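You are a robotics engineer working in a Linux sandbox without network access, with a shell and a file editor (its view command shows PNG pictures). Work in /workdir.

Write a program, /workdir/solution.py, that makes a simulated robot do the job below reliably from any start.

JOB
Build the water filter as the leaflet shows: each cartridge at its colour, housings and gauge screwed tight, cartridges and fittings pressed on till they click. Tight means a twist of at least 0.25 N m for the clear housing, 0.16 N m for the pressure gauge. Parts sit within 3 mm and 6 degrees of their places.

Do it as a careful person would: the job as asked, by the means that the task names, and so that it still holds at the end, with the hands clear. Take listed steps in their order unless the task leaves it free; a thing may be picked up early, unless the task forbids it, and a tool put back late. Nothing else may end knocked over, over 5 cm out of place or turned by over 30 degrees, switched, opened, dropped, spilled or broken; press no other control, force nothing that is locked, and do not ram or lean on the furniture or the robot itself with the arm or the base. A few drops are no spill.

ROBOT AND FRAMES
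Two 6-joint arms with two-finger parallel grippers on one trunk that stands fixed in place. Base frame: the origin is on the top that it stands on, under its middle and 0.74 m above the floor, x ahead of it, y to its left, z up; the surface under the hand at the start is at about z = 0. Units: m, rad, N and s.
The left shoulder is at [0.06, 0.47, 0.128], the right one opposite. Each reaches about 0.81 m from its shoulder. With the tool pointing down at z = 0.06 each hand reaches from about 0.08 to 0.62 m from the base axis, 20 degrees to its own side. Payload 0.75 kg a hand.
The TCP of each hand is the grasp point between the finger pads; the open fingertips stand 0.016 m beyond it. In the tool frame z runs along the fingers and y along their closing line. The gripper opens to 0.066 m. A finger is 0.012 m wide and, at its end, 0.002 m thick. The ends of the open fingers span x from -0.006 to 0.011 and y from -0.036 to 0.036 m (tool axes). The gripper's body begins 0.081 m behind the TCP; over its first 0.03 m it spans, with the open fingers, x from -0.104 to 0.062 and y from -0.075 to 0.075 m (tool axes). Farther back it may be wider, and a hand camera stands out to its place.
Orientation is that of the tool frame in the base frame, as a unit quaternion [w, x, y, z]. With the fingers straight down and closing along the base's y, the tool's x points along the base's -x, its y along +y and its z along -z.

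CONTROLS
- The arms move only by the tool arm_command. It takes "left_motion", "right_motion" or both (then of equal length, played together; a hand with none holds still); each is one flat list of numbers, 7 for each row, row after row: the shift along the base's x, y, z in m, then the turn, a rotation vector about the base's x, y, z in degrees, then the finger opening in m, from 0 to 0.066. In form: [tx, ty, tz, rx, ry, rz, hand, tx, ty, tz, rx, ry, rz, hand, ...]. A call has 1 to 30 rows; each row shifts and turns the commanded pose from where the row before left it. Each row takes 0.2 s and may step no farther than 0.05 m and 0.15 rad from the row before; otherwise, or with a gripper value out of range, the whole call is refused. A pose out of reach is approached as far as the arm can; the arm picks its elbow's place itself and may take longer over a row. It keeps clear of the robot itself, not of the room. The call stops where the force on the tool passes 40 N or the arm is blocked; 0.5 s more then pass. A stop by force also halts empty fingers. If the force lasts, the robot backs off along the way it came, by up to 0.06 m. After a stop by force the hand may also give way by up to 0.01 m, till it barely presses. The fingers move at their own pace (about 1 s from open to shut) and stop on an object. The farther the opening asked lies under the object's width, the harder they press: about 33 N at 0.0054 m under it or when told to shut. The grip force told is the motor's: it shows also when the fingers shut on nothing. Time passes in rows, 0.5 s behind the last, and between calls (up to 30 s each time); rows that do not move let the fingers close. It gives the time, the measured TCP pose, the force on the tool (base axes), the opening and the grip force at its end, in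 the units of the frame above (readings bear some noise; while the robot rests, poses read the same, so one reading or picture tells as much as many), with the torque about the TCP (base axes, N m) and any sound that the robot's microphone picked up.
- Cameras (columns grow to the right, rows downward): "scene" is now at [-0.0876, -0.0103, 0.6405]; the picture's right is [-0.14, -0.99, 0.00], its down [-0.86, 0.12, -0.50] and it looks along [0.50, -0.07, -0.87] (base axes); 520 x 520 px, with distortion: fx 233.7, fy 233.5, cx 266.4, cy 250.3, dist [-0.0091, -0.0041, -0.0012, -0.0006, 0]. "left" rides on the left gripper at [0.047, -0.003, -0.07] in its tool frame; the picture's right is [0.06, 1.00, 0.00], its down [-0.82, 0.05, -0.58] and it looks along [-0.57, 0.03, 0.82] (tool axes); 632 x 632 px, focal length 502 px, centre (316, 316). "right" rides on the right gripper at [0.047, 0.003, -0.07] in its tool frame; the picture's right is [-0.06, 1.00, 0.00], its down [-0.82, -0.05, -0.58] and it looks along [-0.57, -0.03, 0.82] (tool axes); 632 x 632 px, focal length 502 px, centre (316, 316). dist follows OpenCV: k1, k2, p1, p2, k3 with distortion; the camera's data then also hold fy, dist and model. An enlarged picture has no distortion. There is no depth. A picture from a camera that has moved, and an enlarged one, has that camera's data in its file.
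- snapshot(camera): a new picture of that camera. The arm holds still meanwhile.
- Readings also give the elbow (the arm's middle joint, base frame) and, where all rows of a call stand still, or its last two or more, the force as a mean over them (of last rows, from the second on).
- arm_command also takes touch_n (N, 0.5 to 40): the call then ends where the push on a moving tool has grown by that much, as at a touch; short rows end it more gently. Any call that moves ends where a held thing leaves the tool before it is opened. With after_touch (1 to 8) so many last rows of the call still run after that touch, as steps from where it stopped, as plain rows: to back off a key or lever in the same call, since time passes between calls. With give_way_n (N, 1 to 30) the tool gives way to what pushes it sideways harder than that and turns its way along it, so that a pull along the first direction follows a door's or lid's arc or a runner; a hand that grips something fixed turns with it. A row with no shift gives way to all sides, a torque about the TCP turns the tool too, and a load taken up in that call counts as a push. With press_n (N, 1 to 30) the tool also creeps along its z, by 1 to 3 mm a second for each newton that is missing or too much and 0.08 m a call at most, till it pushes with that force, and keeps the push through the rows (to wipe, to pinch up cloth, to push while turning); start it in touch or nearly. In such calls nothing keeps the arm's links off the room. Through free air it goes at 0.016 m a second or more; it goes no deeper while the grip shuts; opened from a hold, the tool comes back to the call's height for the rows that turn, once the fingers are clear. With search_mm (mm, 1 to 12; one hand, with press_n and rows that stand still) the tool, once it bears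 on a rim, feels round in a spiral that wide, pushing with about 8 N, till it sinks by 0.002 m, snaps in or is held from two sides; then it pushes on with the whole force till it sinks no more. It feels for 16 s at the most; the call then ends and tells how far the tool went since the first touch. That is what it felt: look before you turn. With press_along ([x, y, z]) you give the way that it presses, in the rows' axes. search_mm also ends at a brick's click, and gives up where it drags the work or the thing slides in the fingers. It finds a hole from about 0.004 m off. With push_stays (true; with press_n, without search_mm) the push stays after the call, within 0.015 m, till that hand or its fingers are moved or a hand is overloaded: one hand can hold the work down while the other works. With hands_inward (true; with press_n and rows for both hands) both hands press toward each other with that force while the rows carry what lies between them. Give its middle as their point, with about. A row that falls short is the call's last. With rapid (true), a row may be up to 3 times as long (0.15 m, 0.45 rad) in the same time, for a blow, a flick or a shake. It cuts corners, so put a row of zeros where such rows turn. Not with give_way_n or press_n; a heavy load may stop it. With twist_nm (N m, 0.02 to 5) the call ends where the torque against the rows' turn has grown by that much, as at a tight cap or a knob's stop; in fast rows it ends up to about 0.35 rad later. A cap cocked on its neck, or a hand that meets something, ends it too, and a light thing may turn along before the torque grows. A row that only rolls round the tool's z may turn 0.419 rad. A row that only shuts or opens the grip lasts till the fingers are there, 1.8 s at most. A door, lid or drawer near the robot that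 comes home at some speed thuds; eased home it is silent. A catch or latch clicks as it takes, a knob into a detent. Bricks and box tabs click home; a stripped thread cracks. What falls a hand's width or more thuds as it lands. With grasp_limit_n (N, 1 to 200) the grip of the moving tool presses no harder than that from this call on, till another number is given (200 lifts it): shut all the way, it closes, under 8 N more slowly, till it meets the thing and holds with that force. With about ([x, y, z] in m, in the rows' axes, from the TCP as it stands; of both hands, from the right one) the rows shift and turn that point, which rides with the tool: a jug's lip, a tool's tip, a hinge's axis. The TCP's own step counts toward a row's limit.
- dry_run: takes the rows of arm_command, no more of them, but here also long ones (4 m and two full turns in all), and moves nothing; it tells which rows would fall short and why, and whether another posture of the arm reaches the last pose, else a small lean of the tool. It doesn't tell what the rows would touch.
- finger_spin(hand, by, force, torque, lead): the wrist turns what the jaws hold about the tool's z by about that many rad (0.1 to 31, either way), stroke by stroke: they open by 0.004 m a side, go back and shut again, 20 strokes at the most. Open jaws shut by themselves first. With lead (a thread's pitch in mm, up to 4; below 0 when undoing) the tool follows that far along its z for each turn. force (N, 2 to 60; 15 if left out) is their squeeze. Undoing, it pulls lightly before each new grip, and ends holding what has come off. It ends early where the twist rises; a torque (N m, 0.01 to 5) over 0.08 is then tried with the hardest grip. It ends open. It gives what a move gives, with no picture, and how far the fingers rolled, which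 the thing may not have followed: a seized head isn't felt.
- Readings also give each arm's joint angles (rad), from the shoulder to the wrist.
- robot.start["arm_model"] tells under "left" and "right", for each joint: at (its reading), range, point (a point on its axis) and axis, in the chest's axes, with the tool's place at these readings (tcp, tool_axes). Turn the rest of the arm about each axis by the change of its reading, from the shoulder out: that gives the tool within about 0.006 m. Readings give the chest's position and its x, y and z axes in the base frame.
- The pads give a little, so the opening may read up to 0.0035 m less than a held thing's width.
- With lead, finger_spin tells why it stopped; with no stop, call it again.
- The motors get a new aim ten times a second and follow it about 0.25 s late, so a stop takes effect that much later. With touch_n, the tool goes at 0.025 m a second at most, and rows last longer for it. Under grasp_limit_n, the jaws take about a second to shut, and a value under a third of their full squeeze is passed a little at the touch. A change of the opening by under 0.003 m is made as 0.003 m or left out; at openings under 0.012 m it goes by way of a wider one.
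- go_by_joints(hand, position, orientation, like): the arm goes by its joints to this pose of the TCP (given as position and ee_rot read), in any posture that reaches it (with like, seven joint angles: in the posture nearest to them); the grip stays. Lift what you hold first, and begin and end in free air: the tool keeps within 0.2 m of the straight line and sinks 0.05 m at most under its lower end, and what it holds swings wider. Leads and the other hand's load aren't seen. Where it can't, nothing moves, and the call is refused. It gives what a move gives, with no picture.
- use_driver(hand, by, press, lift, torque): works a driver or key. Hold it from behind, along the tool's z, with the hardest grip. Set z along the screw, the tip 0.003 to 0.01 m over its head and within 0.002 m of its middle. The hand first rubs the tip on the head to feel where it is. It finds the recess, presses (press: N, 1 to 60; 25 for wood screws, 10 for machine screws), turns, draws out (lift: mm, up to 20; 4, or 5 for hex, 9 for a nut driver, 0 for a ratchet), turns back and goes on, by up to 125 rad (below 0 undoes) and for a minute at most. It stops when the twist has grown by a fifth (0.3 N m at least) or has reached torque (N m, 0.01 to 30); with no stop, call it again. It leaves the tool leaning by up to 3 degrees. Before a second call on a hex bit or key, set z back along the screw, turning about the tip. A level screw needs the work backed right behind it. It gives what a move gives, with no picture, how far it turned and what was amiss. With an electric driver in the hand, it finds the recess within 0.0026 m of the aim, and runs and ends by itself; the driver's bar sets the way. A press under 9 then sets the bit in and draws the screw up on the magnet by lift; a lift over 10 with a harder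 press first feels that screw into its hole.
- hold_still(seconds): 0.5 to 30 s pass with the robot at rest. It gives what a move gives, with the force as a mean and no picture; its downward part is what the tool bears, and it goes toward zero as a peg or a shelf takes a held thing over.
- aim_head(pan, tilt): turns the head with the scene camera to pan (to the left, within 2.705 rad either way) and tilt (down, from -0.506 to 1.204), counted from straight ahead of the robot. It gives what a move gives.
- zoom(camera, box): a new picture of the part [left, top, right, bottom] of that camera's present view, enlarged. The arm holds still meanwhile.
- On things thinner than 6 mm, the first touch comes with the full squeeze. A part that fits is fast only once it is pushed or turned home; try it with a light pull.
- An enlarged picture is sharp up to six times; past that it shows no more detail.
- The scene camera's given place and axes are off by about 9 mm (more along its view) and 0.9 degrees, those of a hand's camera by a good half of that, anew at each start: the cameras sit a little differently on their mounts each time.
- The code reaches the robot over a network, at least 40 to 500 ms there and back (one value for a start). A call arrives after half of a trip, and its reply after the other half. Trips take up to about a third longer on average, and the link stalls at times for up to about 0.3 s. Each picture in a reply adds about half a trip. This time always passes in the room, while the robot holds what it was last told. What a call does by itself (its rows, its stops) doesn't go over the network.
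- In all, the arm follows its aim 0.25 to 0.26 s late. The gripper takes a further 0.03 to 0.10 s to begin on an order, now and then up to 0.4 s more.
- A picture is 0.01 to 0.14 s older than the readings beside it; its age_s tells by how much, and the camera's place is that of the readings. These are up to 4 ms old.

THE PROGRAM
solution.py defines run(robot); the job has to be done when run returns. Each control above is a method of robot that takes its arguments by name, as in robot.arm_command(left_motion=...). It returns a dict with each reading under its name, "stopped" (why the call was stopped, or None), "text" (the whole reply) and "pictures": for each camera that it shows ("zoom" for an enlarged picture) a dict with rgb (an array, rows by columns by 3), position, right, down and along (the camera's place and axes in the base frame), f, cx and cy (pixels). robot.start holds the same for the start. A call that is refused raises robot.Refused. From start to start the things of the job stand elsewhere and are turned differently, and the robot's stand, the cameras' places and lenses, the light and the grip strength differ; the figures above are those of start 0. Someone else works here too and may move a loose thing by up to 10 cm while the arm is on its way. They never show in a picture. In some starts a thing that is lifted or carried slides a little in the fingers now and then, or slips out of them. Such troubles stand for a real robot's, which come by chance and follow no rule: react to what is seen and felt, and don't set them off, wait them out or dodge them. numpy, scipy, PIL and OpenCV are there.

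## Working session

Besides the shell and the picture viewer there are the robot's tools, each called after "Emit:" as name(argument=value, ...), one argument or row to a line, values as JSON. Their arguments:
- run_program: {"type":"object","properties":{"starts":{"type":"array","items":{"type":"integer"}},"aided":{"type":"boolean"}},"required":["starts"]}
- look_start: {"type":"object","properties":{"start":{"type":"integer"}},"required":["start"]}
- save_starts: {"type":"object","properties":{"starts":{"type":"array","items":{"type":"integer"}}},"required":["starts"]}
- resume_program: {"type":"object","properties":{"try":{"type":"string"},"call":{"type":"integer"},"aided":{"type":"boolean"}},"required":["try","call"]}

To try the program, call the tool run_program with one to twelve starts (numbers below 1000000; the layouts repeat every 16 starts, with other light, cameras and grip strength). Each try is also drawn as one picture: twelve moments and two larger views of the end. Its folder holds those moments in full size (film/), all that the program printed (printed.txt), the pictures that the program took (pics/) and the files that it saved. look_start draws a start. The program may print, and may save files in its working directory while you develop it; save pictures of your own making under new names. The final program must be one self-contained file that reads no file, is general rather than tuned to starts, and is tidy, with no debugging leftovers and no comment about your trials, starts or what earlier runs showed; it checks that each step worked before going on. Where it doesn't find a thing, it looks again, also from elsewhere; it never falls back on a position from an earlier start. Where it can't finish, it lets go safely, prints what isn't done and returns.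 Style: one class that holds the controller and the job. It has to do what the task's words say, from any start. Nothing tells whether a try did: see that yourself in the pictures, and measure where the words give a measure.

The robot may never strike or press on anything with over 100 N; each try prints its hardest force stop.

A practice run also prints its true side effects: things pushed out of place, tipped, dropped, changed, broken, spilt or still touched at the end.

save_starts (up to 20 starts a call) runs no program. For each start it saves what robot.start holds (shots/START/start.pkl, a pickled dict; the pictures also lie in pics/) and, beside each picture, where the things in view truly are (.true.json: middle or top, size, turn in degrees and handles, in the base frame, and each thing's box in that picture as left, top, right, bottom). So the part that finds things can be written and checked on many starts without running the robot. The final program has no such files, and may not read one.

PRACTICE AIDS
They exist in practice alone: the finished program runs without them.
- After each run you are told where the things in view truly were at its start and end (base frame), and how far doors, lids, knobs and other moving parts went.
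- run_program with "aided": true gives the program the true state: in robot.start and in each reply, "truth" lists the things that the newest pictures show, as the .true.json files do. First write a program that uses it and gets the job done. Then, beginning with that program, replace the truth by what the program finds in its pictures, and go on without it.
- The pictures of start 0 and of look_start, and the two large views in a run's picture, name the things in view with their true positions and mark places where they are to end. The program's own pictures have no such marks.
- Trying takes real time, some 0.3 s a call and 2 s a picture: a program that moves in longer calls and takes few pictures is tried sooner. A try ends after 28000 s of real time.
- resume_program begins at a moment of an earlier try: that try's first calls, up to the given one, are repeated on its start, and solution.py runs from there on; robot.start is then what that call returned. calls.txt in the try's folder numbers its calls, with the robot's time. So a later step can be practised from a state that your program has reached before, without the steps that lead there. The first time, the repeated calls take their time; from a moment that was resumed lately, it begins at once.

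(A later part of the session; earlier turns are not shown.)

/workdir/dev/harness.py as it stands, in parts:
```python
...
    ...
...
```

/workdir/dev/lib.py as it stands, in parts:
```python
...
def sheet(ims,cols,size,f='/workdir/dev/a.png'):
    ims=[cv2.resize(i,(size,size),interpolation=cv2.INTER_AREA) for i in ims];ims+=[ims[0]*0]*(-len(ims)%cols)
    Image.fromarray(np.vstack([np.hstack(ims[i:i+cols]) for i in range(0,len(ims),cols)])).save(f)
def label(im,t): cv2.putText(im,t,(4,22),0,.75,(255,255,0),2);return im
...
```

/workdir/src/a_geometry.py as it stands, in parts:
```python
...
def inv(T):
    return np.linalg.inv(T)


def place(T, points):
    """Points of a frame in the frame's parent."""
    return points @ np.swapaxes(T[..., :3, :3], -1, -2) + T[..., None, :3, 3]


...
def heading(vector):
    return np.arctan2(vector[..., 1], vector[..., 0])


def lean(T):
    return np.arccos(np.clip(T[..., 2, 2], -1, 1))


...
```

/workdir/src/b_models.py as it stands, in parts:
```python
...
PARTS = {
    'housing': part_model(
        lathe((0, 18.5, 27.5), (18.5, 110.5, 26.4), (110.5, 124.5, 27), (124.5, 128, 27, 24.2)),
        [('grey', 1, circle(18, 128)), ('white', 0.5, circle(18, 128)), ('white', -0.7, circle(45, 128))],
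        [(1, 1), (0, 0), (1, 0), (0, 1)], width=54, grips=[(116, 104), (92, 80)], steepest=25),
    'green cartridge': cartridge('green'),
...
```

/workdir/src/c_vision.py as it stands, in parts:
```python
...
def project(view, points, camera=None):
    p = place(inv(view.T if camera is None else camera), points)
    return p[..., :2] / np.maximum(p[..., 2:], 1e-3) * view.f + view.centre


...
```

```bash
cd /workdir; cat src/g_job.py
```

```text
    # ------------------------------------------------------------ handling

    def close_in(self, arm, start, goal):
        """Goes from start to goal in ever slower stages; gives the error that is left."""
        way = forward(arm, joint_path(arm, inverse(arm, start), [goal], 0.001))
        self.move(arm, way[len(way) // 8], way[-min(17, len(way) // 2)])
        self.move(arm, way[-5], step=0.006)
        return self.settle(arm, goal, aside=0.0015)

    def approach(self, arm, part, grasp, start):
        """Brings the open fingers round a part by sight; grasp and start are tool poses in the part's frame."""
        arm.opening = part.model.opening
        for _ in range(3):
            self.travel(arm, drawn_in(arm, part.T @ start))
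            before = origin(part.T)
            self.locate(self.look(arm), part)
            if norm(origin(part.T) - before) < 0.008:
                break
        if norm(self.close_in(arm, drawn_in(arm, part.T @ start), part.T @ grasp)) > 0.005:
            arm.shunned.append(part.T @ grasp)
            self.move(arm, drawn_in(arm, part.T @ start))
            raise Setback(f'the fingers did not get round the {part.kind}')

    def holds(self, arm, part):
        return -0.005 < self.width(arm) - part.model.width < 0.004 and self.width(arm) > 0.003

    def check_grip(self, arm):
        if not self.holds(arm, arm.load):
            raise Setback(f'the {arm.load.kind} is not in the fingers')

    def take(self, arm, part, grasp, standoff):
        self.approach(arm, part, grasp, backed(grasp, standoff))
        self.fingers(arm, 0)
        arm.load, arm.hold = part, inv(self.tool(arm)) @ part.T
        arm.hold[1, 3] += inv(grasp)[1, 3] - arm.hold[1, 3]
        self.check_grip(arm)

    def carry(self, arm, target, height):
        """Brings the load to this height over the target and looks at it there; gives the view."""
        for _ in range(3):
            self.travel(arm, drawn_in(arm, shifted(target, height * Z) @ inv(arm.hold)))
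            view, expected = self.look(arm), place(self.tool(arm) @ arm.hold, arm.load.model.skin)
            self.check_hold(arm, view)
            if norm(place(arm.load.T, arm.load.model.skin) - expected, axis=1).max() < 0.007:
                break
        return view

    def lower(self, arm, target, height, **tolerances):
        """Lowers the load till its foot is at this height over the target; gives the error that is left."""
        goal = shifted(target, height * Z) @ inv(arm.hold)
        if self.tool(arm)[2, 3] > goal[2, 3] + 0.007:
            self.move(arm, shifted(goal, 0.004 * Z), step=0.006)
        return self.settle(arm, goal, **tolerances)

    def withdraw(self, arm, start, distance):
        """Lifts the load, or draws the empty hand back along its fingers, slowly till it has come free."""
        way = Z if arm.load else -start[:3, 2]
        for _ in range(4):
            self.move(arm, drawn_in(arm, shifted(start, 0.015 * way)), step=0.006)
            if (origin(self.tool(arm)) - origin(start)) @ way > 0.009:
                break
        if distance:
            self.move(arm, drawn_in(arm, shifted(start, distance * way)))

    def release(self, arm, standoff):
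        part, grasp = arm.load, self.tool(arm)
        part.T, arm.load = grasp @ arm.hold, None
        self.fingers(arm, part.model.opening)
        self.withdraw(arm, grasp, standoff)

    def set_down(self, arm, target, standoff):
        """Sets the load down from just over the target."""
        part = arm.load
        self.lower(arm, target, 0.005, aside=0.004, upright=0.002)
        self.press(arm, 1.5)
        self.release(arm, standoff)
        part.T = shifted(target, (part.T - target)[:3, 3] * [1, 1, 0])

    # ------------------------------------------------------------ mounting

    def mount(self, arm, seat, target, standoff):
        """Sets the load on its seat and lets go of it."""
        part, on_base = arm.load, inv(self.base) @ target
        for spiral in (3, 4, 5):
            view = self.carry(arm, self.base @ on_base, seat.entry + HOVER + 0.022 * (seat.kind == 'ring'))
            if self.insert(arm, seat, self.base_in(view) @ on_base, spiral):
                part.seat = seat
                self.release(arm, standoff)
                self.judge(arm, part)
                return
            self.withdraw(arm, self.tool(arm), 0)
        raise Setback(f'the {seat.kind} does not go onto its seat')

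    def insert(self, arm, seat, target, spiral):
        """Lowers the load onto its guide and presses it home unless it has a thread; tells whether it went on."""
        self.lower(arm, target, seat.entry + 0.003, aside=0.0008)
        self.check_grip(arm)
        if seat.kind == 'ring':
            self.lower(arm, target, seat.entry - 0.001, tries=1)
            return True
        if seat.kind == 'housing':
            if self.lower(arm, target, seat.entry - 0.012, aside=0.003, upright=0.004, tries=2)[2] > 0.006:
                self.press(arm, 6, search_mm=6)
            self.lower(arm, target, 0.018, upright=0.002)
        for feel in ({}, {'search_mm': spiral}):
            self.press(arm, 5, **feel)
            if not self.clicked:
                self.check_hold(arm, self.look(arm))
            if self.clicked or (inv(target) @ arm.load.T)[2, 3] < min(seat.entry, 0.014) - 0.0025:
                if not self.clicked and seat.kind not in THREADS:
                    self.press(arm, PUSH)
                return True
        return False

    def judge(self, arm, part):
        """Looks at a part on its seat and notes whether it is finished."""
        part.fast |= self.clicked
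        T = self.inspect(arm, part)
        if part.kind == 'ring':
            part.done = T[2, 3] < 0.002 and lean(T) < rad(4)
        else:
            part.done = part.fast and T[2, 3] < 0.004 and (part.model.round or abs(heading(T[:3, 0])) < rad(3.5))
        if part.done:
            part.T = spun(self.base @ part.seat.T, heading(T[:3, 0]))

    def stroke_ring(self, part):
        """Strokes a ring that hangs askew on its socket outward and down by its high side."""
        axis, opening = part.T[:3, 2], 0.048
        arm, goal = self.plan_push(part, origin(self.base @ part.seat.T) + 0.007 * Z, opening,
                                   12 * np.cos(YAWS - heading(axis)) ** 2)
        out = goal[:3, 1] * -np.sign(goal[:3, 1] @ axis)
        touch = origin(part.T) + 0.0245 * (out - out @ axis * axis) + 0.006 * axis
        first = shifted(goal, touch + 0.003 * Z - place(goal, FINGERTIPS)[0] - (opening / 2 + 0.001) * out)
        self.reach_down(arm, first, opening)
        rim = shifted(goal, min(0.018, first[2, 3] - goal[2, 3] - 0.007) * Z + 0.001 * out)
        self.move(arm, shifted(first, -0.004 * Z), rim, step=0.003)
        self.settle(arm, goal, aside=0.002, upright=0.002, tries=3)
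        self.withdraw(arm, goal, 0.06)
        self.judge(arm, part)

    def push_home(self, part):
        """Pushes a part down its seat with the fingertips."""
        arm, goal = self.plan_push(part, origin(part.T) + (part.model.height + 0.002) * Z, 0.004)
        self.reach_down(arm, goal, 0.004)
        self.press(arm, PUSH)
        self.withdraw(arm, goal, 0.05)
        self.fingers(arm, part.model.opening)
        self.judge(arm, part)

    def align(self, part):
        """Takes hold of a fitting on its seat, turns it the right way and presses it home."""
        costs = np.array([part.model.costs + self.grasp_costs(arm, part, part.T, 0) for arm in self.arms])
        if np.isinf(costs.min()):
            raise Setback(f'no hand can take hold of the {part.kind}')
        side, grip, yaw = np.unravel_index(costs.argmin(), costs.shape)
        arm, standoff = self.arms[side], part.model.standoffs[grip]
        self.take(arm, part, part.model.grasps[grip, yaw], standoff)
        for _ in range(3):
            view = self.look(arm)
            self.check_hold(arm, view)
            error = heading((inv(self.base_in(view) @ part.seat.T) @ part.T)[:3, 0])
            if abs(error) < rad(1.5):
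                break
            self.move(arm, spun(part.T, -error) @ inv(arm.hold), step=0.006)
        self.press(arm, PUSH)
        self.release(arm, standoff)
        self.judge(arm, part)

    def reach_down(self, arm, goal, opening):
        start, arm.opening = drawn_in(arm, backed(goal, 0.04)), opening
        self.travel(arm, start)
        self.close_in(arm, start, goal)

    def screw(self, part):
        """Turns a part down its thread, stroke by stroke, till the twist asked for is reached."""
        arm, grasp, start = self.plan_turning(part)
        self.approach(arm, part, grasp, start)
        for _ in range(6):
            self.roll(arm, -STROKE - arm.side * self.joints(arm)[5])
            self.fingers(arm, 0)
            gripped = self.holds(arm, part)
            stopped = gripped and self.roll(arm, STROKE - 0.1 - arm.side * self.joints(arm)[5], step=0.09, twist_nm=0.2)
            part.fast = bool(stopped) and self.tighten(arm, THREADS[part.kind].twist)
            self.fingers(arm, part.model.opening)
            if stopped or not gripped:
                self.move(arm, part.T @ grasp)
            if part.fast or not gripped:
                break
        self.move(arm, part.T @ grasp)
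        self.move(arm, drawn_in(arm, part.T @ start))
        self.judge(arm, part)

    def tighten(self, arm, twist):
        """Turns on in small steps; tells whether the wrist comes to bear this twist."""
        for _ in range(9):
            self.roll(arm, 0.025)
            if self.twist(arm) > twist:
                return True
        return False

    # ------------------------------------------------------------ the job

    def advance(self, seat):
        """Does the next thing that the seat needs."""
        part = next((part for part in self.parts if part.seat is seat), None)
        self.clicked = False
        self.follow_base()
        if part:
            finish = {'gauge': self.screw, 'housing': self.screw, 'ring': self.stroke_ring, 'elbow': self.align, 'spout': self.align}
            finish.get(part.kind, self.push_home)(part)
            return
        self.survey(seat.kind)
        plan = self.plan(seat)
        self.take(plan.arm, plan.part, plan.grasp, plan.standoff)
        self.withdraw(plan.arm, self.tool(plan.arm), 0)
        if plan.seat:
            self.mount(plan.arm, seat, plan.target, plan.standoff)
        else:
            self.carry(plan.arm, plan.target, HOVER)
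            self.set_down(plan.arm, plan.target, plan.standoff)

    def filled(self, seat):
        return any(part.seat is seat and part.done for part in self.parts)

    def free_hands(self):
        """Sets down whatever a hand still holds."""
        for arm in self.arms:
            if arm.load and self.holds(arm, arm.load):
                spots = spun(pose(self.free_spots(arm.load))[:, None], YAWS)
                costs = self.burdens(arm, arm.load, spots @ inv(arm.hold), arm.load.model.opening, np.full(len(spots), 0.06), HOVER)
                target = spots[np.unravel_index(costs.argmin(), costs.shape)]
                self.travel(arm, shifted(target, HOVER * Z) @ inv(arm.hold))
                self.set_down(arm, target, 0.06)
            elif arm.load:
                part = arm.load
                self.release(arm, 0.05)
                self.parts = self.others(part)

    def fill(self, seat):
        for _ in range(10):
            if self.filled(seat):
                return True
            try:
                self.free_hands()
                self.advance(seat)
            except Setback as setback:
                print(f'{seat.kind}: {setback}')
        return self.filled(seat)

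    def prepare(self):
        for arm in self.arms:
            self.move(arm, shifted(self.tool(arm), max(0.26 - self.tool(arm)[2, 3], 0) * Z), self.parking(arm))
            arm.parked = True
        self.find_base()
        self.detect([self.scene_view(box) for box in self.tiles])
        for arm in self.arms:
            self.calibrate(arm)
            self.park_all()
        self.parts = []
        self.survey(*PARTS)

    def build(self):
        self.prepare()
        for seat in STEPS:
            if not self.fill(seat):
                print('not done:', seat.kind)
                break
        self.free_hands()
        self.park_all()


def run(robot):
    FilterBuilder(robot).build()
```

```bash
cd /workdir; cat dev/harness.py dev/mk.sh dev/x6.py dev/edit.py dev/ts.sh dev/ev.py dev/lib.py; ls; ls tries 2>/dev/null | tail -30
```

```text
import pickle, time, traceback, os, copy
np.set_printoptions(precision=4, suppress=True, linewidth=150)
class Stream:
    def __init__(s, name): s.f = open(name, 'wb'); s.n = 0
    def append(s, x): pickle.dump(x, s.f); s.f.flush(); s.n += 1
    def __len__(s): return s.n
class Recorder:
    def __init__(s, robot): s._r = robot; s.log = Stream('log.pkl'); s.start = robot.start; s.Refused = robot.Refused; s.log.append(('start', {}, s.pack(robot.start))); s.truth = robot.start.get('truth')
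    def pack(s, r):
        d = dict(r); d['pictures'] = {c: dict(p, rgb=cv2.imencode('.png', p['rgb'])[1]) for c, p in r.get('pictures', {}).items()}; return d
    def __getattr__(s, name):
        def f(**kw):
            try: r = getattr(s._r, name)(**kw)
            except s.Refused as e: s.log.append((name, kw, str(e))); raise
            s.log.append((name, kw, s.pack(r)))
            if r.get('pictures'): s.truth = r.get('truth')
            h = [l for l in r['text'].split('\n') if l.startswith(('heard', 'stopped', 'fingers rolled')) or 'first touch' in l or 'out of reach' in l]
            if h: LOG('   ', name[:4], '|'.join(x.replace('stopped in row', 'row').replace('tool went since the first touch', 'went')[:95] for x in h))
            return r
        return f
_TR = open('trace.txt', 'w'); _S = SimpleNamespace(rec=None, states={}, off=0)
def LOG(*a): print(len(_S.rec.log) - 1 + _S.off, *a, file=_TR, flush=True)
_NAME = {'gauge': 'pressure gauge', 'knob': 'blue knob', 'wheel': 'yellow month wheel', 'elbow': 'inlet elbow', 'ring': 'red seal ring', 'housing': 'clear housing', 'spout': 'swan neck spout'}
def mm(v): return '[' + ' '.join('%.1f' % (1000 * x) for x in v) + ']'
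def terr(b, part, T=None):
    T = part.T if T is None else T
    B = pose([min((.265, .315, .365), key=lambda x: abs(x - _S.B0[0, 3])), min((0, -.05), key=lambda y: abs(y - _S.B0[1, 3])), 0]); T = B @ inv(_S.B0) @ T
    c = place(T, np.array([{'elbow': .0075, 'spout': .0255}.get(part.kind, 0), 0, part.model.skin[:, 2].max() / 2 + .0003 * (part.kind == 'ring')]))[0]
    L = [t for t in _S.rec.truth or [] if t['name'] == _NAME.get(part.kind, part.kind)]
    if not L: return f'at{mm(c)} lean{np.degrees(lean(T)):.0f}'
    t = min(L, key=lambda t: norm(c - t['centre']))
    return f"err{mm(c - t['centre'])} lean{np.degrees(lean(T)):.0f}/{t.get('tilt')}" + ('' if part.model.round else f" dyaw{(np.degrees(heading(T[:3, 0])) - t['yaw'] + (180 if part.kind == 'spout' else 0)) % 360 - 180:.1f}")
def traced(name, fmt):
    f = getattr(FilterBuilder, name)
    def g(self, *a, **k):
        _S.q = []; r = f(self, *a, **k)
        try: LOG(' ', name, fmt(self, r, *a, **k), *['q%.2f' % q for q in _S.q[-1:]])
        except Exception as e: LOG(name, 'fmt failed', repr(e))
        return r
    setattr(FilterBuilder, name, g)
def _q(f):
    def g(*a, **k): r = f(*a, **k); _S.q.append(r[1]); return r
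    return g
_S.q = []; search = _q(search); fit = _q(fit); _S.events = Stream('events.pkl')
traced('locate', lambda b, r, v, p: terr(b, p))
traced('check_hold', lambda b, r, a, v: terr(b, a.load) + f' w{b.width(a):.4f}')
traced('base_in', lambda b, r, v: mm(origin(r) - origin(_S.B0)))
traced('find_base', lambda b, r: setattr(_S, 'B0', b.base) or '')
traced('inspect', lambda b, r, a, p: f'rel{mm(origin(r))} ' + terr(b, p) + ('' if p.model.round else f' yaw{np.degrees(heading(r[:3, 0])):.1f}'))
traced('settle', lambda b, r, *a, **k: mm(r))
traced('plan', lambda b, p, s: f"{p.arm.hand} {s.kind} at {p.part.T[:2, 3].round(3)} tilt{np.degrees(np.pi - lean(p.grasp)):.0f} c{p.cost:.1f} {'seat' if p.seat else 'relay'}")
traced('calibrate', lambda b, r, a: f'{a.hand} {np.degrees(a.errors[0]).round(1)} {mm(a.errors[1, :3])} {mm(a.errors[2, :3])}')
traced('survey', lambda b, r, *a: f'missing {b.missing()}')
traced('follow_base', lambda b, r: mm(origin(b.base) - origin(_S.B0)))
traced('tighten', lambda b, r, a, t: f'{r} {b.twist(a):.2f}')
def _dump(self):
    d = {k: v for k, v in self.__dict__.items() if k not in ('robot', 'reading', 'parts', 'arms')}
    d['parts'] = [dict(vars(p), model=None, seat=None if p.seat is None else [s is p.seat for s in STEPS].index(True)) for p in self.parts]
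    d['arms'] = [SimpleNamespace(**dict(vars(a), load=None if a.load is None else [p is a.load for p in self.parts].index(True))) for a in self.arms]
    d['B0'] = _S.B0
    return pickle.dumps(d)
def _evented(name):
    f = getattr(FilterBuilder, name)
    def g(self, *a):
        part = [i for i, p in enumerate(self.parts) for x in a if x is p]
        _S.events.append((name, len(_S.rec.log) - 1 + 2 * (name == 'inspect'), part[0] if part else None, _dump(self)))
        return f(self, *a)
    setattr(FilterBuilder, name, g)
for _n in ('locate', 'check_hold', 'inspect', 'base_in'): _evented(_n)
_adv = FilterBuilder.advance
def _advance(self, seat):
    _S.states[len(_S.rec.log) - 1 + _S.off] = _dump(self)
    pickle.dump(_S.states, open('states.pkl', 'wb'))
    LOG('==', seat.kind, 't%.0f cpu%.0f' % (self.reading['t'], time.process_time()))
    try: _adv(self, seat)
    except Setback as e: LOG('SETBACK', e); raise
FilterBuilder.advance = _advance
if 'RESUME' in globals():
    def _prepare(self):
        d = pickle.loads(pickle.load(open(f'/workdir/runs/{RESUME[0]}/states.pkl', 'rb'))[RESUME[1]]); _S.off = RESUME[1]
        d['parts'] = [SimpleNamespace(**dict(p, model=PARTS[p['kind']], seat=None if p['seat'] is None else STEPS[p['seat']])) for p in d['parts']]
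        self.__dict__.update(d); _S.B0 = d['B0']
    FilterBuilder.prepare = _prepare
_run = run
def run(robot):
    _S.rec = rec = Recorder(robot); t = time.process_time()
    try: _run(rec)
    except Exception: print(traceback.format_exc()[-700:])
#!/bin/bash
# mk.sh [extra python lines] [experiment file] -> dev solution with harness
cd /workdir; (cat src/*.py; echo; echo "$1"; cat dev/harness.py; [ -n "$2" ] && cat "$2") > solution.py; mkdir -p /tmp/chk; cd /tmp/chk; python /workdir/solution.py && python /workdir/dev/names.py /workdir/solution.py && wc -l /workdir/solution.py

def fill(self, seat):
    lost = 0
    for _ in range(7):
        if self.filled(seat): return True
        try: self.free_hands(); self.advance(seat)
        except Setback as e:
            lost += 'no loose' in str(e) or 'no grasp' in str(e)
            if lost: break
    return self.filled(seat)
def build(self):
    self.prepare()
    bad = [seat.kind for seat in STEPS if not self.fill(seat)]
    self.free_hands(); self.park_all(); print('not done', bad)
FilterBuilder.build = build; FilterBuilder.fill = fill
def sub(p,*pairs):
    p='/workdir/'+p;s=open(p).read()
    for a,b in pairs:
        assert s.count(a)==1,(p,a,s.count(a))
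        s=s.replace(a,b)
    open(p,'w').write(s)
def redef(p,name,new):
    import re
    p='/workdir/'+p;s=open(p).read()
    m=re.search(r'^( *)def '+name+r'\(.*?\n(?=\n*(?:\1\S|\S|\Z))',s,re.S|re.M)
    i=m.start();ind=len(m.group(1));L=s[i:].split('\n');k=1
    while k<len(L) and (not L[k].strip() or len(L[k])-len(L[k].lstrip())>ind): k+=1
    while not L[k-1].strip(): k-=1
    open(p,'w').write(s[:i]+(new.strip('\n')+'\n' if new else '')+'\n'.join(L[k+(not new):]))
#!/bin/bash
# compact trace: ts.sh run [from] [to]
awk -v a=${2:-0} -v b=${3:-99999} '$1>=a && $1<=b' runs/$1/trace.txt | sed -E 's/^[0-9]+ +(settle|base_in|locate|check_hold|inspect|arm_|fing|survey|plan|follow_base|tighten)/\1/; s/\|row 5[^|]*//; s/the (left|right) went: /went/; s/check_hold/hold/; s/follow_base /F/; s/row [0-9]+ \((left|right) hand\): //; s/; the commanded.*//; s/settle /s/; s/base_in /B/; s/locate /loc /; s/survey missing \[\].*//; s/lean/L/; s/arm_ //; s/fing fingers //; s/stopped: the twist at the wrist rose to the torque asked for/TIGHT/; s/heard: //; s/ cpu[0-9]+//; s/ err/ /; s/ seat$//' | tr '\n' ' ' | sed -E 's/([0-9]+ == )/\n\1/g; s/  +/ /g'; echo
from t35 import *
def restore(state,old=False,mounts=None):
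    b=FilterBuilder.__new__(FilterBuilder);d=pickle.loads(state)
    d['parts']=[SimpleNamespace(**dict(p,model=PARTS[p['kind']],seat=None if p['seat'] is None else STEPS[p['seat']])) for p in d['parts']]
    b.phantoms=[];b.__dict__.update(d)
    for a in b.arms: a.load=None if a.load is None else b.parts[a.load]
    return b
def replay(run,kinds=None,names=('locate','check_hold','inspect'),only=None):
    S={s.i:s for s in shots(run)}
    for name,i,pi,state in stream(f'/workdir/runs/{run}/events.pkl'):
        if name not in names or i not in S or (only and i not in only): continue
        b=restore(state);s=S[i];arm=b.arms[s.h=='right'];part=arm.load if pi is None else b.parts[pi]
        if kinds and (part is None or part.kind not in kinds): continue
        if run[:3]=='032':
            m=(inv(s.read)@make_view(s.pic).T)[:3,:3];arm.errors[1]=np.r_[m.T@arm.errors[1,:3],m.T@arm.errors[1,3:]]
        arm,v=handview(b,s)
        yield name,s,b,arm,v,part
def apply(name,b,arm,v,part):
    try: {'locate':lambda:b.locate(v,part),'check_hold':lambda:b.check_hold(arm,v),'inspect':lambda:b.inspect(arm,part)}[name]();return True
    except Setback: return False
def trueerr(b,s,part):
    B=pose([min((.265,.315,.365),key=lambda x:abs(x-b.B0[0,3])),min((0,-.05),key=lambda y:abs(y-b.B0[1,3])),0]);T=B@inv(b.B0)@part.T
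    c=place(T,np.array([{'elbow':.0075,'spout':.0255}.get(part.kind,0),0,part.model.skin[:,2].max()/2]))[0]
    L=[t for t in s.truth or [] if t['name']==NAME.get(part.kind,part.kind)]
    if not L: return '-'
    t=min(L,key=lambda t:norm(c-t['centre']));return f"{(1e3*(c-t['centre'])).round(1)} L{np.degrees(lean(T)):.0f}/{t.get('tilt')}"
if __name__=='__main__':
    ims=[]
    for run in sys.argv[2:]:
        for name,s,b,arm,v,part in replay(run,sys.argv[1].split(',')):
            ok=apply(name,b,arm,v,part);q=score(v,part.model,part.T[None],max(.0002/pixel_size(v,part.T),1))[0]
            print(run[4:],s.i,name[:5],ok or 'FAIL',trueerr(b,s,part),'q%.2f'%q)
            s.pic['rgb']=(np.exp(v.shade)-25).clip(0,255).astype('u1')
            ims.append(label(tile(s,v,part.model,[(part.T,(255,0,255))]),f'{s.i} {q:.2f}'))
    sheet(ims[::max(len(ims)//12,1)][:12],4,330)
import sys,glob,pickle,time,re;sys.path.insert(0,'/workdir/dev')
exec(''.join(open(f).read() for f in sorted(glob.glob('/workdir/src/*.py'))))
from PIL import Image
np.set_printoptions(precision=4,suppress=True,linewidth=170)
def unpack(r):
    if isinstance(r,str): return r
    d=dict(r);d['pictures']={c:dict(p,rgb=cv2.imdecode(p['rgb'],1)) for c,p in r['pictures'].items()};return d
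def stream(path):
    f=open(path,'rb');out=[]
    try:
        while True: out.append(pickle.load(f))
    except (EOFError,pickle.UnpicklingError): pass
    return out[0] if len(out)==1 and isinstance(out[0],list) else out
def load(run): return stream(glob.glob(f'/workdir/runs/{run}/log.pkl')[0])
def readpose(d,h): return pose(d[h+'_position'],Rotation.from_quat(np.roll(d[h+'_ee_rot'],-1)).as_matrix())
def shots(run):
    st={};out=[]
    for i,(name,kw,r) in enumerate(load(run)):
        if isinstance(r,str): continue
        st.update(r)
        if name in('snapshot','zoom'):
            p=list(unpack(r)['pictures'].values())[0];h=kw['camera']
            out.append(SimpleNamespace(i=i,name=name,h=h,pic=p,truth=r.get('truth'),st=dict(st),read=readpose(st,h) if h!='scene' else None))
    return out
def dots(im,px,col=(255,0,255),k=1,r=1):
    for u in px: cv2.circle(im,tuple(((u+.5)*k).clip(-9999,9999).astype(int).tolist()),r,col,-1)
def draw(im,view,m,T,col=(255,0,255),others=None,k=1,r=1): dots(im,project(view,place(T,edges_of(view,m,T,others)[0])),col,k,r)
def sheet(ims,cols,size,f='/workdir/dev/a.png'):
    ims=[cv2.resize(i,(size,size),interpolation=cv2.INTER_AREA) for i in ims];ims+=[ims[0]*0]*(-len(ims)%cols)
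    Image.fromarray(np.vstack([np.hstack(ims[i:i+cols]) for i in range(0,len(ims),cols)])).save(f)
def label(im,t): cv2.putText(im,t,(4,22),0,.75,(255,255,0),2);return im
def attach(P,shape):
    d=np.stack([abs(gap_to_shape(P,shape[j:j+1])) for j in range(len(shape))],1);j=d.argmin(1);s=shape[j]
    ax=s[:,3:6]-s[:,:3];t=((P-s[:,:3])*ax).sum(1)/(ax*ax).sum(1);u=P-s[:,:3]-t[:,None]*ax;r=norm(u,axis=1)
    return j,t,u/r[:,None],(s[:,8]>0)&(abs(r-s[:,8])<1e-4),d.min(1)<1e-4
def rebuild(at,shape):
    j,t,u,bore,on=at;s=shape[j];r=np.where(bore,s[:,8],s[:,6]+t*(s[:,7]-s[:,6]))
    return s[:,:3]+t[:,None]*(s[:,3:6]-s[:,:3])+r[:,None]*u

about_z=lambda a:about(Z,a)
wrap=lambda a:(a+np.pi)%(2*np.pi)-np.pi
def plot(series,w=750,h=190,grid_=.5):
    im=np.full((h,w,3),255,'u1');lo=min(np.min(s) for s,_ in series)-.05;hi=max(np.max(s) for s,_ in series)+.05
    Y_=lambda v:((hi-np.asarray(v))/(hi-lo)*(h-1)).astype(int)
    for g in np.arange(np.ceil(lo/grid_)*grid_,hi,grid_): cv2.line(im,(0,int(Y_(g))),(w,int(Y_(g))),(215,215,215),1)
    for s,c in series:
        P=np.c_[np.linspace(3,w-3,len(s)).astype(int),Y_(s)];cv2.polylines(im,[P.astype('i4')],False,c,1,cv2.LINE_AA)
        for p in P: cv2.circle(im,tuple(p.tolist()),1,c,-1)
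    cv2.rectangle(im,(0,0),(w-1,h-1),(0,0,0),1);return im
dev
pics
runs
shots
solution.py
src
start0
```

```bash
cd /workdir; cat dev/t52.py dev/t51.py dev/t42.py dev/t13.py dev/t14.py dev/fake.py dev/calls.py
```

```text
from t42 import *
data=[]
for run in('037_start113','037_start115','037_start122','037_start125'):
    for name,s,b,arm,v,part in replay(run,['spout'],names=('locate','check_hold','inspect')):
        T,t=tp(b,s,'spout')
        if T is None or t['tilt']>1 or norm((T-part.T)[:2,3])>.03: continue
        data.append((run[-3:],s.i,name,v.plain,T,b.tool(arm)))
    S=shots(run);St=pickle.load(open(f'/workdir/runs/{run}/states.pkl','rb'));k=sorted(St)[3];b=restore(St[k])
    for s in [s for s in S if s.i>k and s.h=='scene'][:3]:
        T,t=tp(b,s,'spout');v=make_view(s.pic);v.T=b.scene_fix@v.T
        if T is not None and pick(v,v.open,project(v,place(T,PARTS['spout'].skin)))[1].all(): data.append((run[-3:],s.i,'scene',v,T,None))
pickle.dump(data,open('/tmp/spout.pkl','wb'))
ims=[]
for r,i,n,p,T,tool in data:
    print(r,i,n)
    if n=='scene':
        c=project(p,place(T,np.array([[.02,0,.07]])))[0].astype(int).clip(45,475);im=cv2.resize(p.rgb[c[1]-45:c[1]+45,c[0]-45:c[0]+45],(400,400),interpolation=cv2.INTER_CUBIC);ims.append(im)
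sheet(ims,4,400)
from t50 import *
for n,m in dict(grey2=mk(24.2,27,110.5,marks=[('grey',1,circle(18,128)),('wood',-.5,circle(18,128))]),
     mix=mk(24.2,27,110.5,marks=[('grey',1,circle(18,128)),('white',.5,circle(18,128)),('white',-.5,circle(45,128))])).items():
    for sl in([0,0,0,0,0,0],[0,0,.02,0,0,0],[.003,0,.006,0,.2,0],[0,0,.008,0,0,0]): print(n,sl,test(m,sl),flush=True)
from ev import *
def tp(b,s,kind):
    m=PARTS[kind];L=[t for t in s.truth if t['name']==NAME.get(kind,kind)]
    if not L: return None,None
    t=L[0];B=pose([min((.265,.315,.365),key=lambda x:abs(x-b.B0[0,3])),min((0,-.05),key=lambda y:abs(y-b.B0[1,3])),0])
    T=spun(pose(np.array(t['centre'])),rad(t['yaw']+(180 if kind=='elbow' else 0)))@pose(-np.array([{'elbow': .0075, 'spout': .0255}.get(kind, 0),0,m.skin[:,2].max()/2]))
    return b.B0@inv(B)@T,t
if __name__=='__main__':
  ims=[]
  for run,only in (('037_start113',[780,790,802]),('037_start122',[777]),('037_start125',[1198]),('037_start115',[1344])):
    for name,s,b,arm,v,part in replay(run,['spout'],only=only):
        T,t=tp(b,s,'spout');print(t)
        ok=apply(name,b,arm,v,part)
        im=(255*(cv2.resize(s.pic['rgb'],None,fx=2,fy=2,interpolation=cv2.INTER_CUBIC)/255.)**.7).astype('u1');draw(im,v,part.model,part.T,k=2);draw(im,v,part.model,T,(0,255,255),k=2)
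        ims.append(label(im[:900,470:770].copy(),f'{run[-3:]} {s.i} {name[:5]}'))
  Image.fromarray(np.hstack(ims)).save('a.png')
# detector on the recorded tiles
from t10 import *
tt=time.time()
for d in sorted(glob.glob('/workdir/runs/01[67]_start*')):
    s=int(d.split('start')[1]);F=sorted(glob.glob(d+'/pics/*zoom.png'))[:2];V=[make_view(loadpic(f)) for f in F]
    b=fake('017_start24');b.base=pose([*BL[s%16],0]);B,sc=b.register(V[1],.012,.016)
    for v in V: v.T=b.base@inv(B)@v.T
    P=nudged(b.base, grid(np.arange(0.1, 0.3, 0.003), np.arange(-0.05, 0.25, 0.003), *[[0]] * 4));b.leaflet=P[colour_score(V[0],LEAFLET,P).argmax()]
    b.detect(V);out=[]
    for p in b.parts:
        tr=[truepose(t)[1] for t in TR[s%16] if NAME.get(t['name'])==p.kind]
        T=min(tr,key=lambda T:norm((T-p.T)[:2,3]));e=norm((T-p.T)[:2,3])*1000;dy=0 if p.model.round else np.degrees(wrap(heading(p.T[:3,0])-heading(T[:3,0])))
        if e>7 or abs(dy)>10: out.append(f'{p.kind} e{e:.0f} yaw{dy:.0f} @{p.T[:2,3].round(2)}')
    V=[make_view(loadpic(f)) for f in F]
    for v in V: v.T=b.base@inv(B)@v.T
    print(s,round(sc,2),(origin(b.leaflet)-origin(b.base))[:2].round(3),b.missing(),out,[p.kind for p in b.parts if not b.still_there(p,V)])
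print((time.time()-tt)/13)
# planner on the 16 layouts, kinematic only
from t10 import *
BL.update({9:(.365,-.05),11:(.365,-.05),12:(.365,-.05),15:(.365,0)})
TR[13].append(dict(name='blue knob',centre=[.53,-.42],yaw=0));TR[15].append(dict(name='swan neck spout',centre=[.3,-.42],yaw=0))
class K(FilterBuilder):
    def joints(s,arm): return arm.q
    def width(s,arm): return arm.opening if not arm.load else arm.load.model.width
    def move(s,arm,*goals,step=.04):
        P=joint_path(arm,arm.q,goals,.01);T=forward(arm,P);arm.q=P[-1]
        pts=hand_points(s.width(arm))
        if arm.load: pts=np.vstack([pts,place(arm.hold,arm.load.model.skin)])
        g=s.clearance(arm,T,pts,arm.load,s.cur).min()
        if g<.004 and not s.quiet: s.notes.append(f'gap{g*1000:.0f}')
        if stretch(arm,T).max()>.603 or (P<LIMITS[0]-.05).any() or (P>LIMITS[1]+.05).any(): s.notes.append(f'LIM{np.degrees(P.max(0)).round()}')
def sim(s):
    b=K(SimpleNamespace(start=unpack(load('017_start24')[0][2])));b.base=pose([*BL[s],0]);b.leaflet=shifted(b.base,[.168,.11,0]);b.quiet=0
    for t in TR[s]:
        if t['name'] in NAME: k,T=truepose(t);b.parts.append(SimpleNamespace(kind=k,model=PARTS[k],T=T,seat=None,done=False))
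    out=[]
    for seat in STEPS:
        for leg in range(3):
            b.notes=[];b.cur=None
            for a in b.arms: a.q=inverse(a,b.parking(a))
            try:
                p=b.plan(seat);a=p.arm;part=p.part;a.opening=part.model.opening
                b.travel(a,drawn_in(a,part.T@backed(p.grasp,p.standoff)));b.cur=part;b.move(a,part.T@p.grasp);a.load=part;a.hold=inv(p.grasp);a.opening=0
                b.move(a,drawn_in(a,shifted(b.tool(a),.015*Z)));b.travel(a,drawn_in(a,shifted(p.target,((seat.entry if p.seat else 0)+HOVER)*Z)@p.grasp))
                a.load=None;part.T=p.target;a.q=inverse(a,backed(p.target@p.grasp,p.standoff));a.opening=part.model.opening;b.cur=None;b.travel(a,b.parking(a))
                tl=np.degrees(np.pi-lean(p.grasp));txt=f"{seat.kind[:3]}{a.hand[0].upper()}{tl:.0f}"+(f"c{p.cost:.0f}" if p.cost>2.5 else '')+('' if p.seat else f">{p.target[0,3]:.2f},{p.target[1,3]:.2f}")
                if p.seat:
                    part.seat=seat
                    if seat.kind in THREADS:
                        part.T=shifted(part.T,.006*Z);ar,g,st=b.plan_turning(part);part.T=p.target
                        if seat.kind=='housing': txt+=f"/{ar.hand[0]}{np.degrees(np.pi-lean(g)):.0f}z{g[2,3]*1000:.0f}"
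                out.append(txt+''.join('!'+n for n in b.notes))
                if p.seat: break
            except Setback as e: out.append(f'[{e}]');[setattr(a,'load',None) for a in b.arms];break
    return ' '.join(out).replace('0.','.')
if __name__=='__main__':
    for s in map(int,sys.argv[1:]): t=time.time();print(s,sim(s),round(time.time()-t),flush=True)
from lib import *
class Replay:
    def __init__(s,run): s.L=load(run);s.i=0;s.start=unpack(s.L[0][2]);s.Refused=RuntimeError
    def __getattr__(s,name):
        def f(**kw):
            s.i+=1;assert s.L[s.i][0]==name,(s.i,name,s.L[s.i][0]);return unpack(s.L[s.i][2])
        return f
if __name__=='__main__':
  for run in sys.argv[1:]:
    b=FilterBuilder(Replay(run));b.calibrate=lambda a:1/0
    try: b.prepare()
    except ZeroDivisionError: pass
    print(run,origin(b.base),origin(b.leaflet),[(p.kind[:5],*origin(p.T)[:2].round(2).tolist()) for p in b.parts] if '111' in run else '')
    for arm in b.arms:
        targets = origin(b.base) + 0.04 * Z - arm.side * np.outer([0, 0.07, 0.14], Y)
        poses = b.viewpoints(arm, targets, [0, 30, -30, 60, -60, 90, -90, 120, -120], [0, 15, -20], [0.26, 0.22, 0.18]);print(len(poses),origin(poses[:1]),np.degrees(inverse(arm,poses[:1])).round())
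from lib import *
run,a,b=sys.argv[1],int(sys.argv[2]),int(sys.argv[3]);L=load(run)
for i in range(a,min(b+1,len(L))):
    n,kw,r=L[i]
    if isinstance(r,str): print(i,n,r[:200]);continue
    h=next((k[:-7] for k in kw if k.endswith('_motion')),kw.get('hand'))
    if not h: print(i,n);continue
    m=np.reshape(kw.get(h+'_motion',[0]*7),(-1,7));T=readpose(r,h)
    print(i,h[0],len(m),(1e3*m[:,:3].sum(0)).round(1),m[:,3:6].sum(0).round(1),'g%.0f'%(1e3*m[-1,6]),'->',(1e3*origin(T)).round(1),'tilt%.0f'%np.degrees(np.pi-lean(T)),'F',np.round(r[h+'_ft_force']),'w%.1f'%(1e3*r[h+'_grip_width']),{k:v for k,v in kw.items() if not k.endswith('_motion')} or '',(r['stopped'] or '')[:70])
```

```bash
cd /workdir/dev; ls -la /tmp/spout.pkl /tmp/hous.pkl; cat > t53.py <<'E'
from lib import *
data=pickle.load(open('/tmp/spout.pkl','rb'))
ims=[]
for r,i,n,p,T,tool in data:
    if n=='scene': continue
    P=project(p,place(T,PARTS['spout'].skin));lo=P.min(0).clip(0,631);hi=P.max(0).clip(0,631);c=(lo+hi)/2;h=max(hi-lo)/2+25
    M=np.array([[220/h,0,220-c[0]*220/h],[0,220/h,220-c[1]*220/h]])
    im=cv2.warpAffine((255*(p.rgb/255.)**.7).astype('u1'),M,(440,440),flags=cv2.INTER_CUBIC)
    ims.append(label(im,f'{r} {i} {n[:6]}'));print(r,i,n,(inv(tool)@T)[:3,3].round(3),np.degrees(heading((inv(tool)@T)[:3,0])).round(),np.degrees(np.pi-lean(tool)).round())
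sheet(ims,3,440)
E
python t53.py
```

```text
-rw-r--r-- 1 agent agent 41570275 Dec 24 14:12 /tmp/hous.pkl
-rw-r--r-- 1 agent agent 18717496 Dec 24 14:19 /tmp/spout.pkl
113 780 locate [-0.004 -0.001  0.173] 176.0 1.0
113 795 check_hold [ 0.004 -0.001  0.087] 176.0 1.0
113 802 inspect [-0.    -0.002  0.167] 177.0 1.0
113 808 locate [ 0.002 -0.005  0.176] -0.0 1.0
115 1284 locate [ 0.013 -0.     0.177] -3.0 2.0
115 1314 locate [0.006 0.001 0.178] 4.0 0.0
115 1344 inspect [ 0.003 -0.001  0.162] 0.0 4.0
122 777 locate [0.004 0.004 0.176] 1.0 0.0
125 1198 locate [0.002 0.001 0.176] 2.0 0.0
```

View /workdir/dev/a.png

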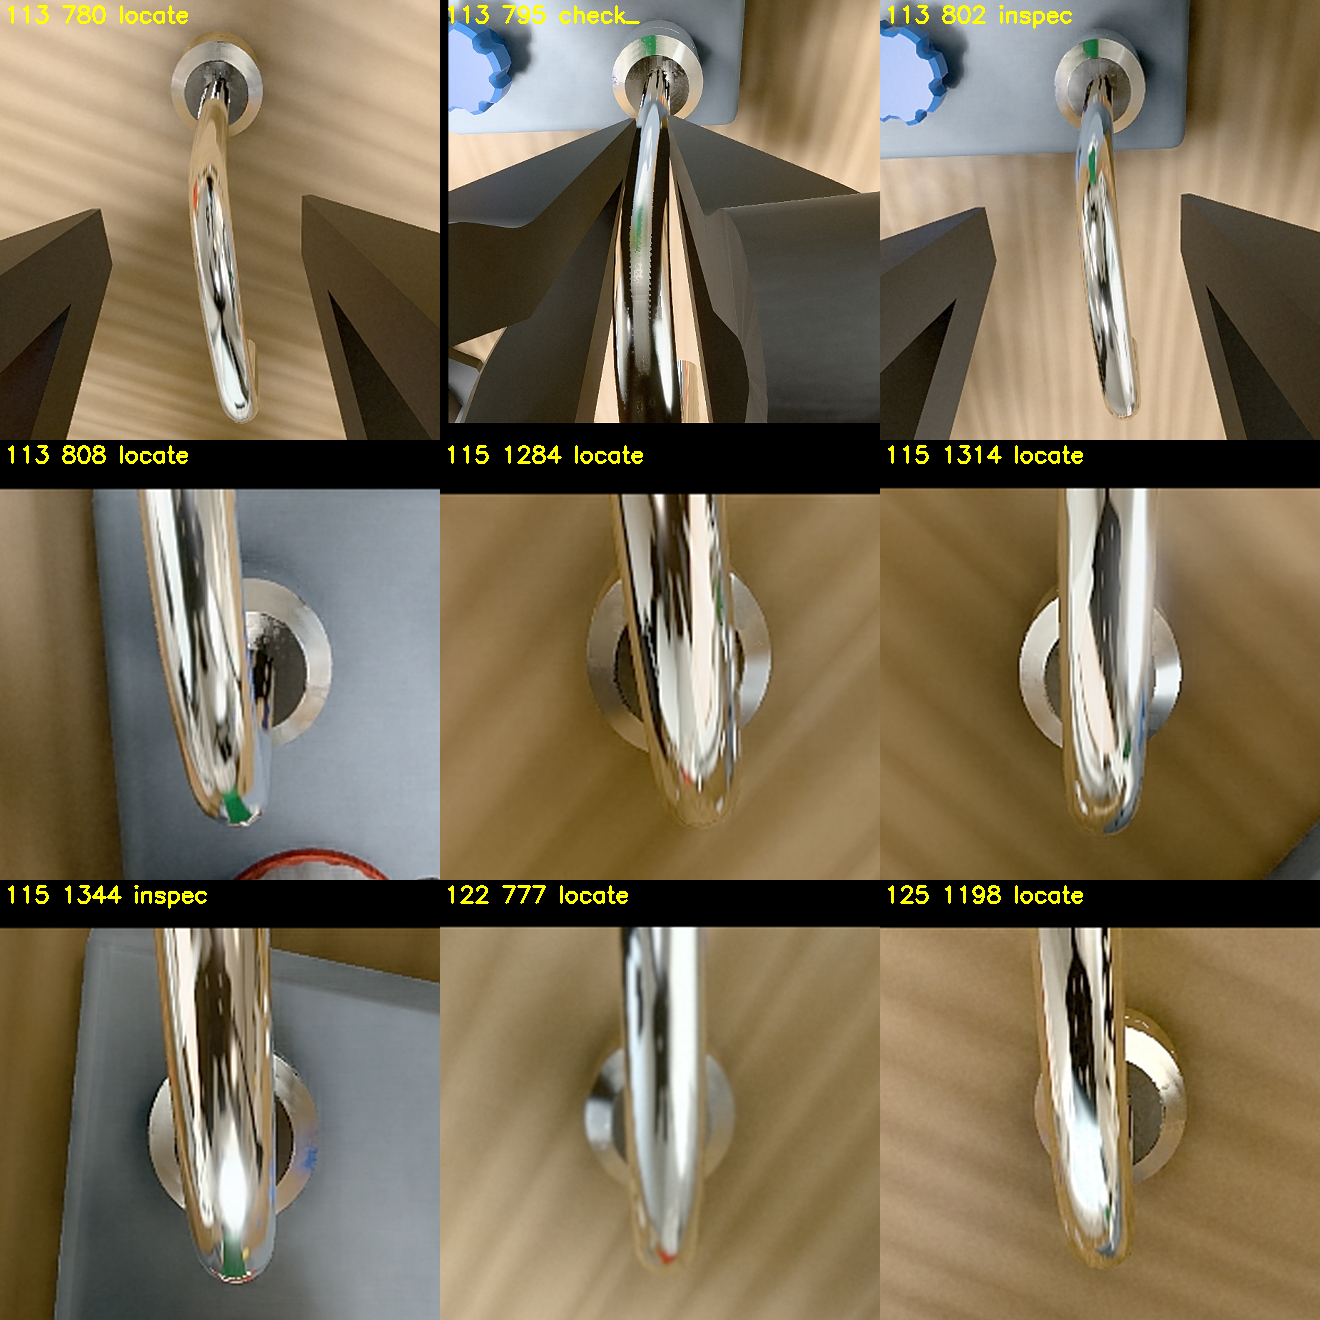

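```bash
cd /workdir; ls runs | tr '\n' ' '; echo; grep -H -i "left the tool\|thud\|not in the fingers" runs/*/trace.txt | cut -c1-170 | head -50
```

```text
002_start1 003_start4 004_start4 005_start4 006_start14 006_start4 007_start4 008_start4 009_start4 010_start2 010_start4 010_start9 011_start4 012_start4 013_start4 014_start4 015_start4 016_start16 016_start17 016_start18 016_start19 016_start20 016_start21 016_start22 016_start23 017_start24 017_start26 017_start29 017_start30 017_start38 018_start2 018_start4 018_start7 019_start2 019_start4 020_start2 020_start4 021_start4 022_start4 023_start4 024_start4 025_start4 026_start0 026_start1 026_start2 026_start3 026_start4 026_start5 027_start0 027_start1 027_start2 027_start3 027_start4 027_start5 028_start1 028_start2 028_start3 028_start4 029_start1 029_start2 029_start3 029_start4 030_start1 031_start0 031_start3 031_start5 032_start0 032_start13 032_start3 032_start5 032_start6 032_start9 033_start0 033_start13 033_start22 033_start27 033_start5 033_start9 034_start9 035_start100 035_start103 035_start104 035_start105 035_start106 035_start107 035_start108 035_start110 035_start111 035_start96 035_start97 035_start98 036_start96 036_start98 037_start112 037_start113 037_start114 037_start115 037_start116 037_start118 037_start119 037_start120 037_start121 037_start122 037_start125 037_start127 
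runs/018_start4/trace.txt:341     arm_ row 4 (left hand): the held thing left the tool; the commanded pose is now the measured one
runs/018_start4/trace.txt:341 SETBACK the left arm stopped: stopped in row 4 (left hand): the held thing left the tool; the commanded pose is now the measured one
runs/018_start7/trace.txt:219     arm_ row 4 (left hand): the held thing left the tool; the commanded pose is now the measured one
runs/018_start7/trace.txt:219 SETBACK the left arm stopped: stopped in row 4 (left hand): the held thing left the tool; the commanded pose is now the measured one
runs/027_start0/trace.txt:171     arm_ row 4 (right hand): the held thing left the tool; the commanded pose is now the measured one
runs/027_start0/trace.txt:171 SETBACK the right arm stopped: stopped in row 4 (right hand): the held thing left the tool; the commanded pose is now the measured one
runs/027_start3/trace.txt:105     arm_ row 4 (left hand): the held thing left the tool; the commanded pose is now the measured one
runs/027_start3/trace.txt:105 SETBACK the left arm stopped: stopped in row 4 (left hand): the held thing left the tool; the commanded pose is now the measured one
runs/027_start3/trace.txt:150     arm_ row 4 (right hand): the held thing left the tool; the commanded pose is now the measured one
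runs/027_start3/trace.txt:150 SETBACK the right arm stopped: stopped in row 4 (right hand): the held thing left the tool; the commanded pose is now the measured one
runs/028_start1/trace.txt:111     arm_ row 5 (left hand): the held thing left the tool; the commanded pose is now the measured one
runs/028_start1/trace.txt:209     arm_ row 4 (right hand): the held thing left the tool; the commanded pose is now the measured one
runs/028_start2/trace.txt:217     arm_ row 5 (right hand): the held thing left the tool; the commanded pose is now the measured one
runs/028_start3/trace.txt:186     arm_ row 5 (right hand): the held thing left the tool; the commanded pose is now the measured one
runs/029_start1/trace.txt:83     arm_ row 4 (left hand): the held thing left the tool; the commanded pose is now the measured one
runs/029_start1/trace.txt:83 SETBACK the left arm stopped: stopped in row 4 (left hand): the held thing left the tool; the commanded pose is now the measured one
runs/032_start13/trace.txt:161 SETBACK the wheel is not in the fingers
runs/032_start13/trace.txt:174     arm_ row 1 (left hand): the held thing left the tool; the commanded pose is now the measured one
runs/032_start13/trace.txt:174 SETBACK the wheel is not in the fingers
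runs/032_start13/trace.txt:187     arm_ row 1 (left hand): the held thing left the tool; the commanded pose is now the measured one
runs/032_start13/trace.txt:187 SETBACK the wheel is not in the fingers
runs/032_start13/trace.txt:200 SETBACK the wheel is not in the fingers
runs/032_start13/trace.txt:213 SETBACK the wheel is not in the fingers
runs/032_start13/trace.txt:226 SETBACK the wheel is not in the fingers
runs/032_start13/trace.txt:239 SETBACK the wheel is not in the fingers
runs/032_start13/trace.txt:252 SETBACK the wheel is not in the fingers
runs/032_start6/trace.txt:129     arm_ heard: thud|row 10 (right hand): the held thing left the tool; the commanded pose is now the measured one
runs/032_start6/trace.txt:129 SETBACK the right arm stopped: stopped in row 10 (right hand): the held thing left the tool; the commanded pose is now the measured one
runs/032_start9/trace.txt:109     arm_ row 5 (right hand): the held thing left the tool; the commanded pose is now the measured one
runs/032_start9/trace.txt:109 SETBACK the right arm stopped: stopped in row 5 (right hand): the held thing left the tool; the commanded pose is now the measured one
runs/034_start9/trace.txt:735     arm_ row 2 (right hand): the held thing left the tool; the commanded pose is now the measured one
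runs/036_start96/trace.txt:108     arm_ row 6 (left hand): the held thing left the tool; the commanded pose is now the measured one
runs/036_start96/trace.txt:108 SETBACK the left arm stopped: stopped in row 6 (left hand): the held thing left the tool; the commanded pose is now the measured one
runs/037_start115/trace.txt:642     arm_ row 6 (right hand): the held thing left the tool; the commanded pose is now the measured one
runs/037_start122/trace.txt:1029 SETBACK the spout is not in the fingers
runs/037_start122/trace.txt:1103 SETBACK the spout is not in the fingers
runs/037_start122/trace.txt:1152 SETBACK the spout is not in the fingers
runs/037_start125/trace.txt:674     arm_ row 7 (right hand): the held thing left the tool; the commanded pose is now the measured one
```

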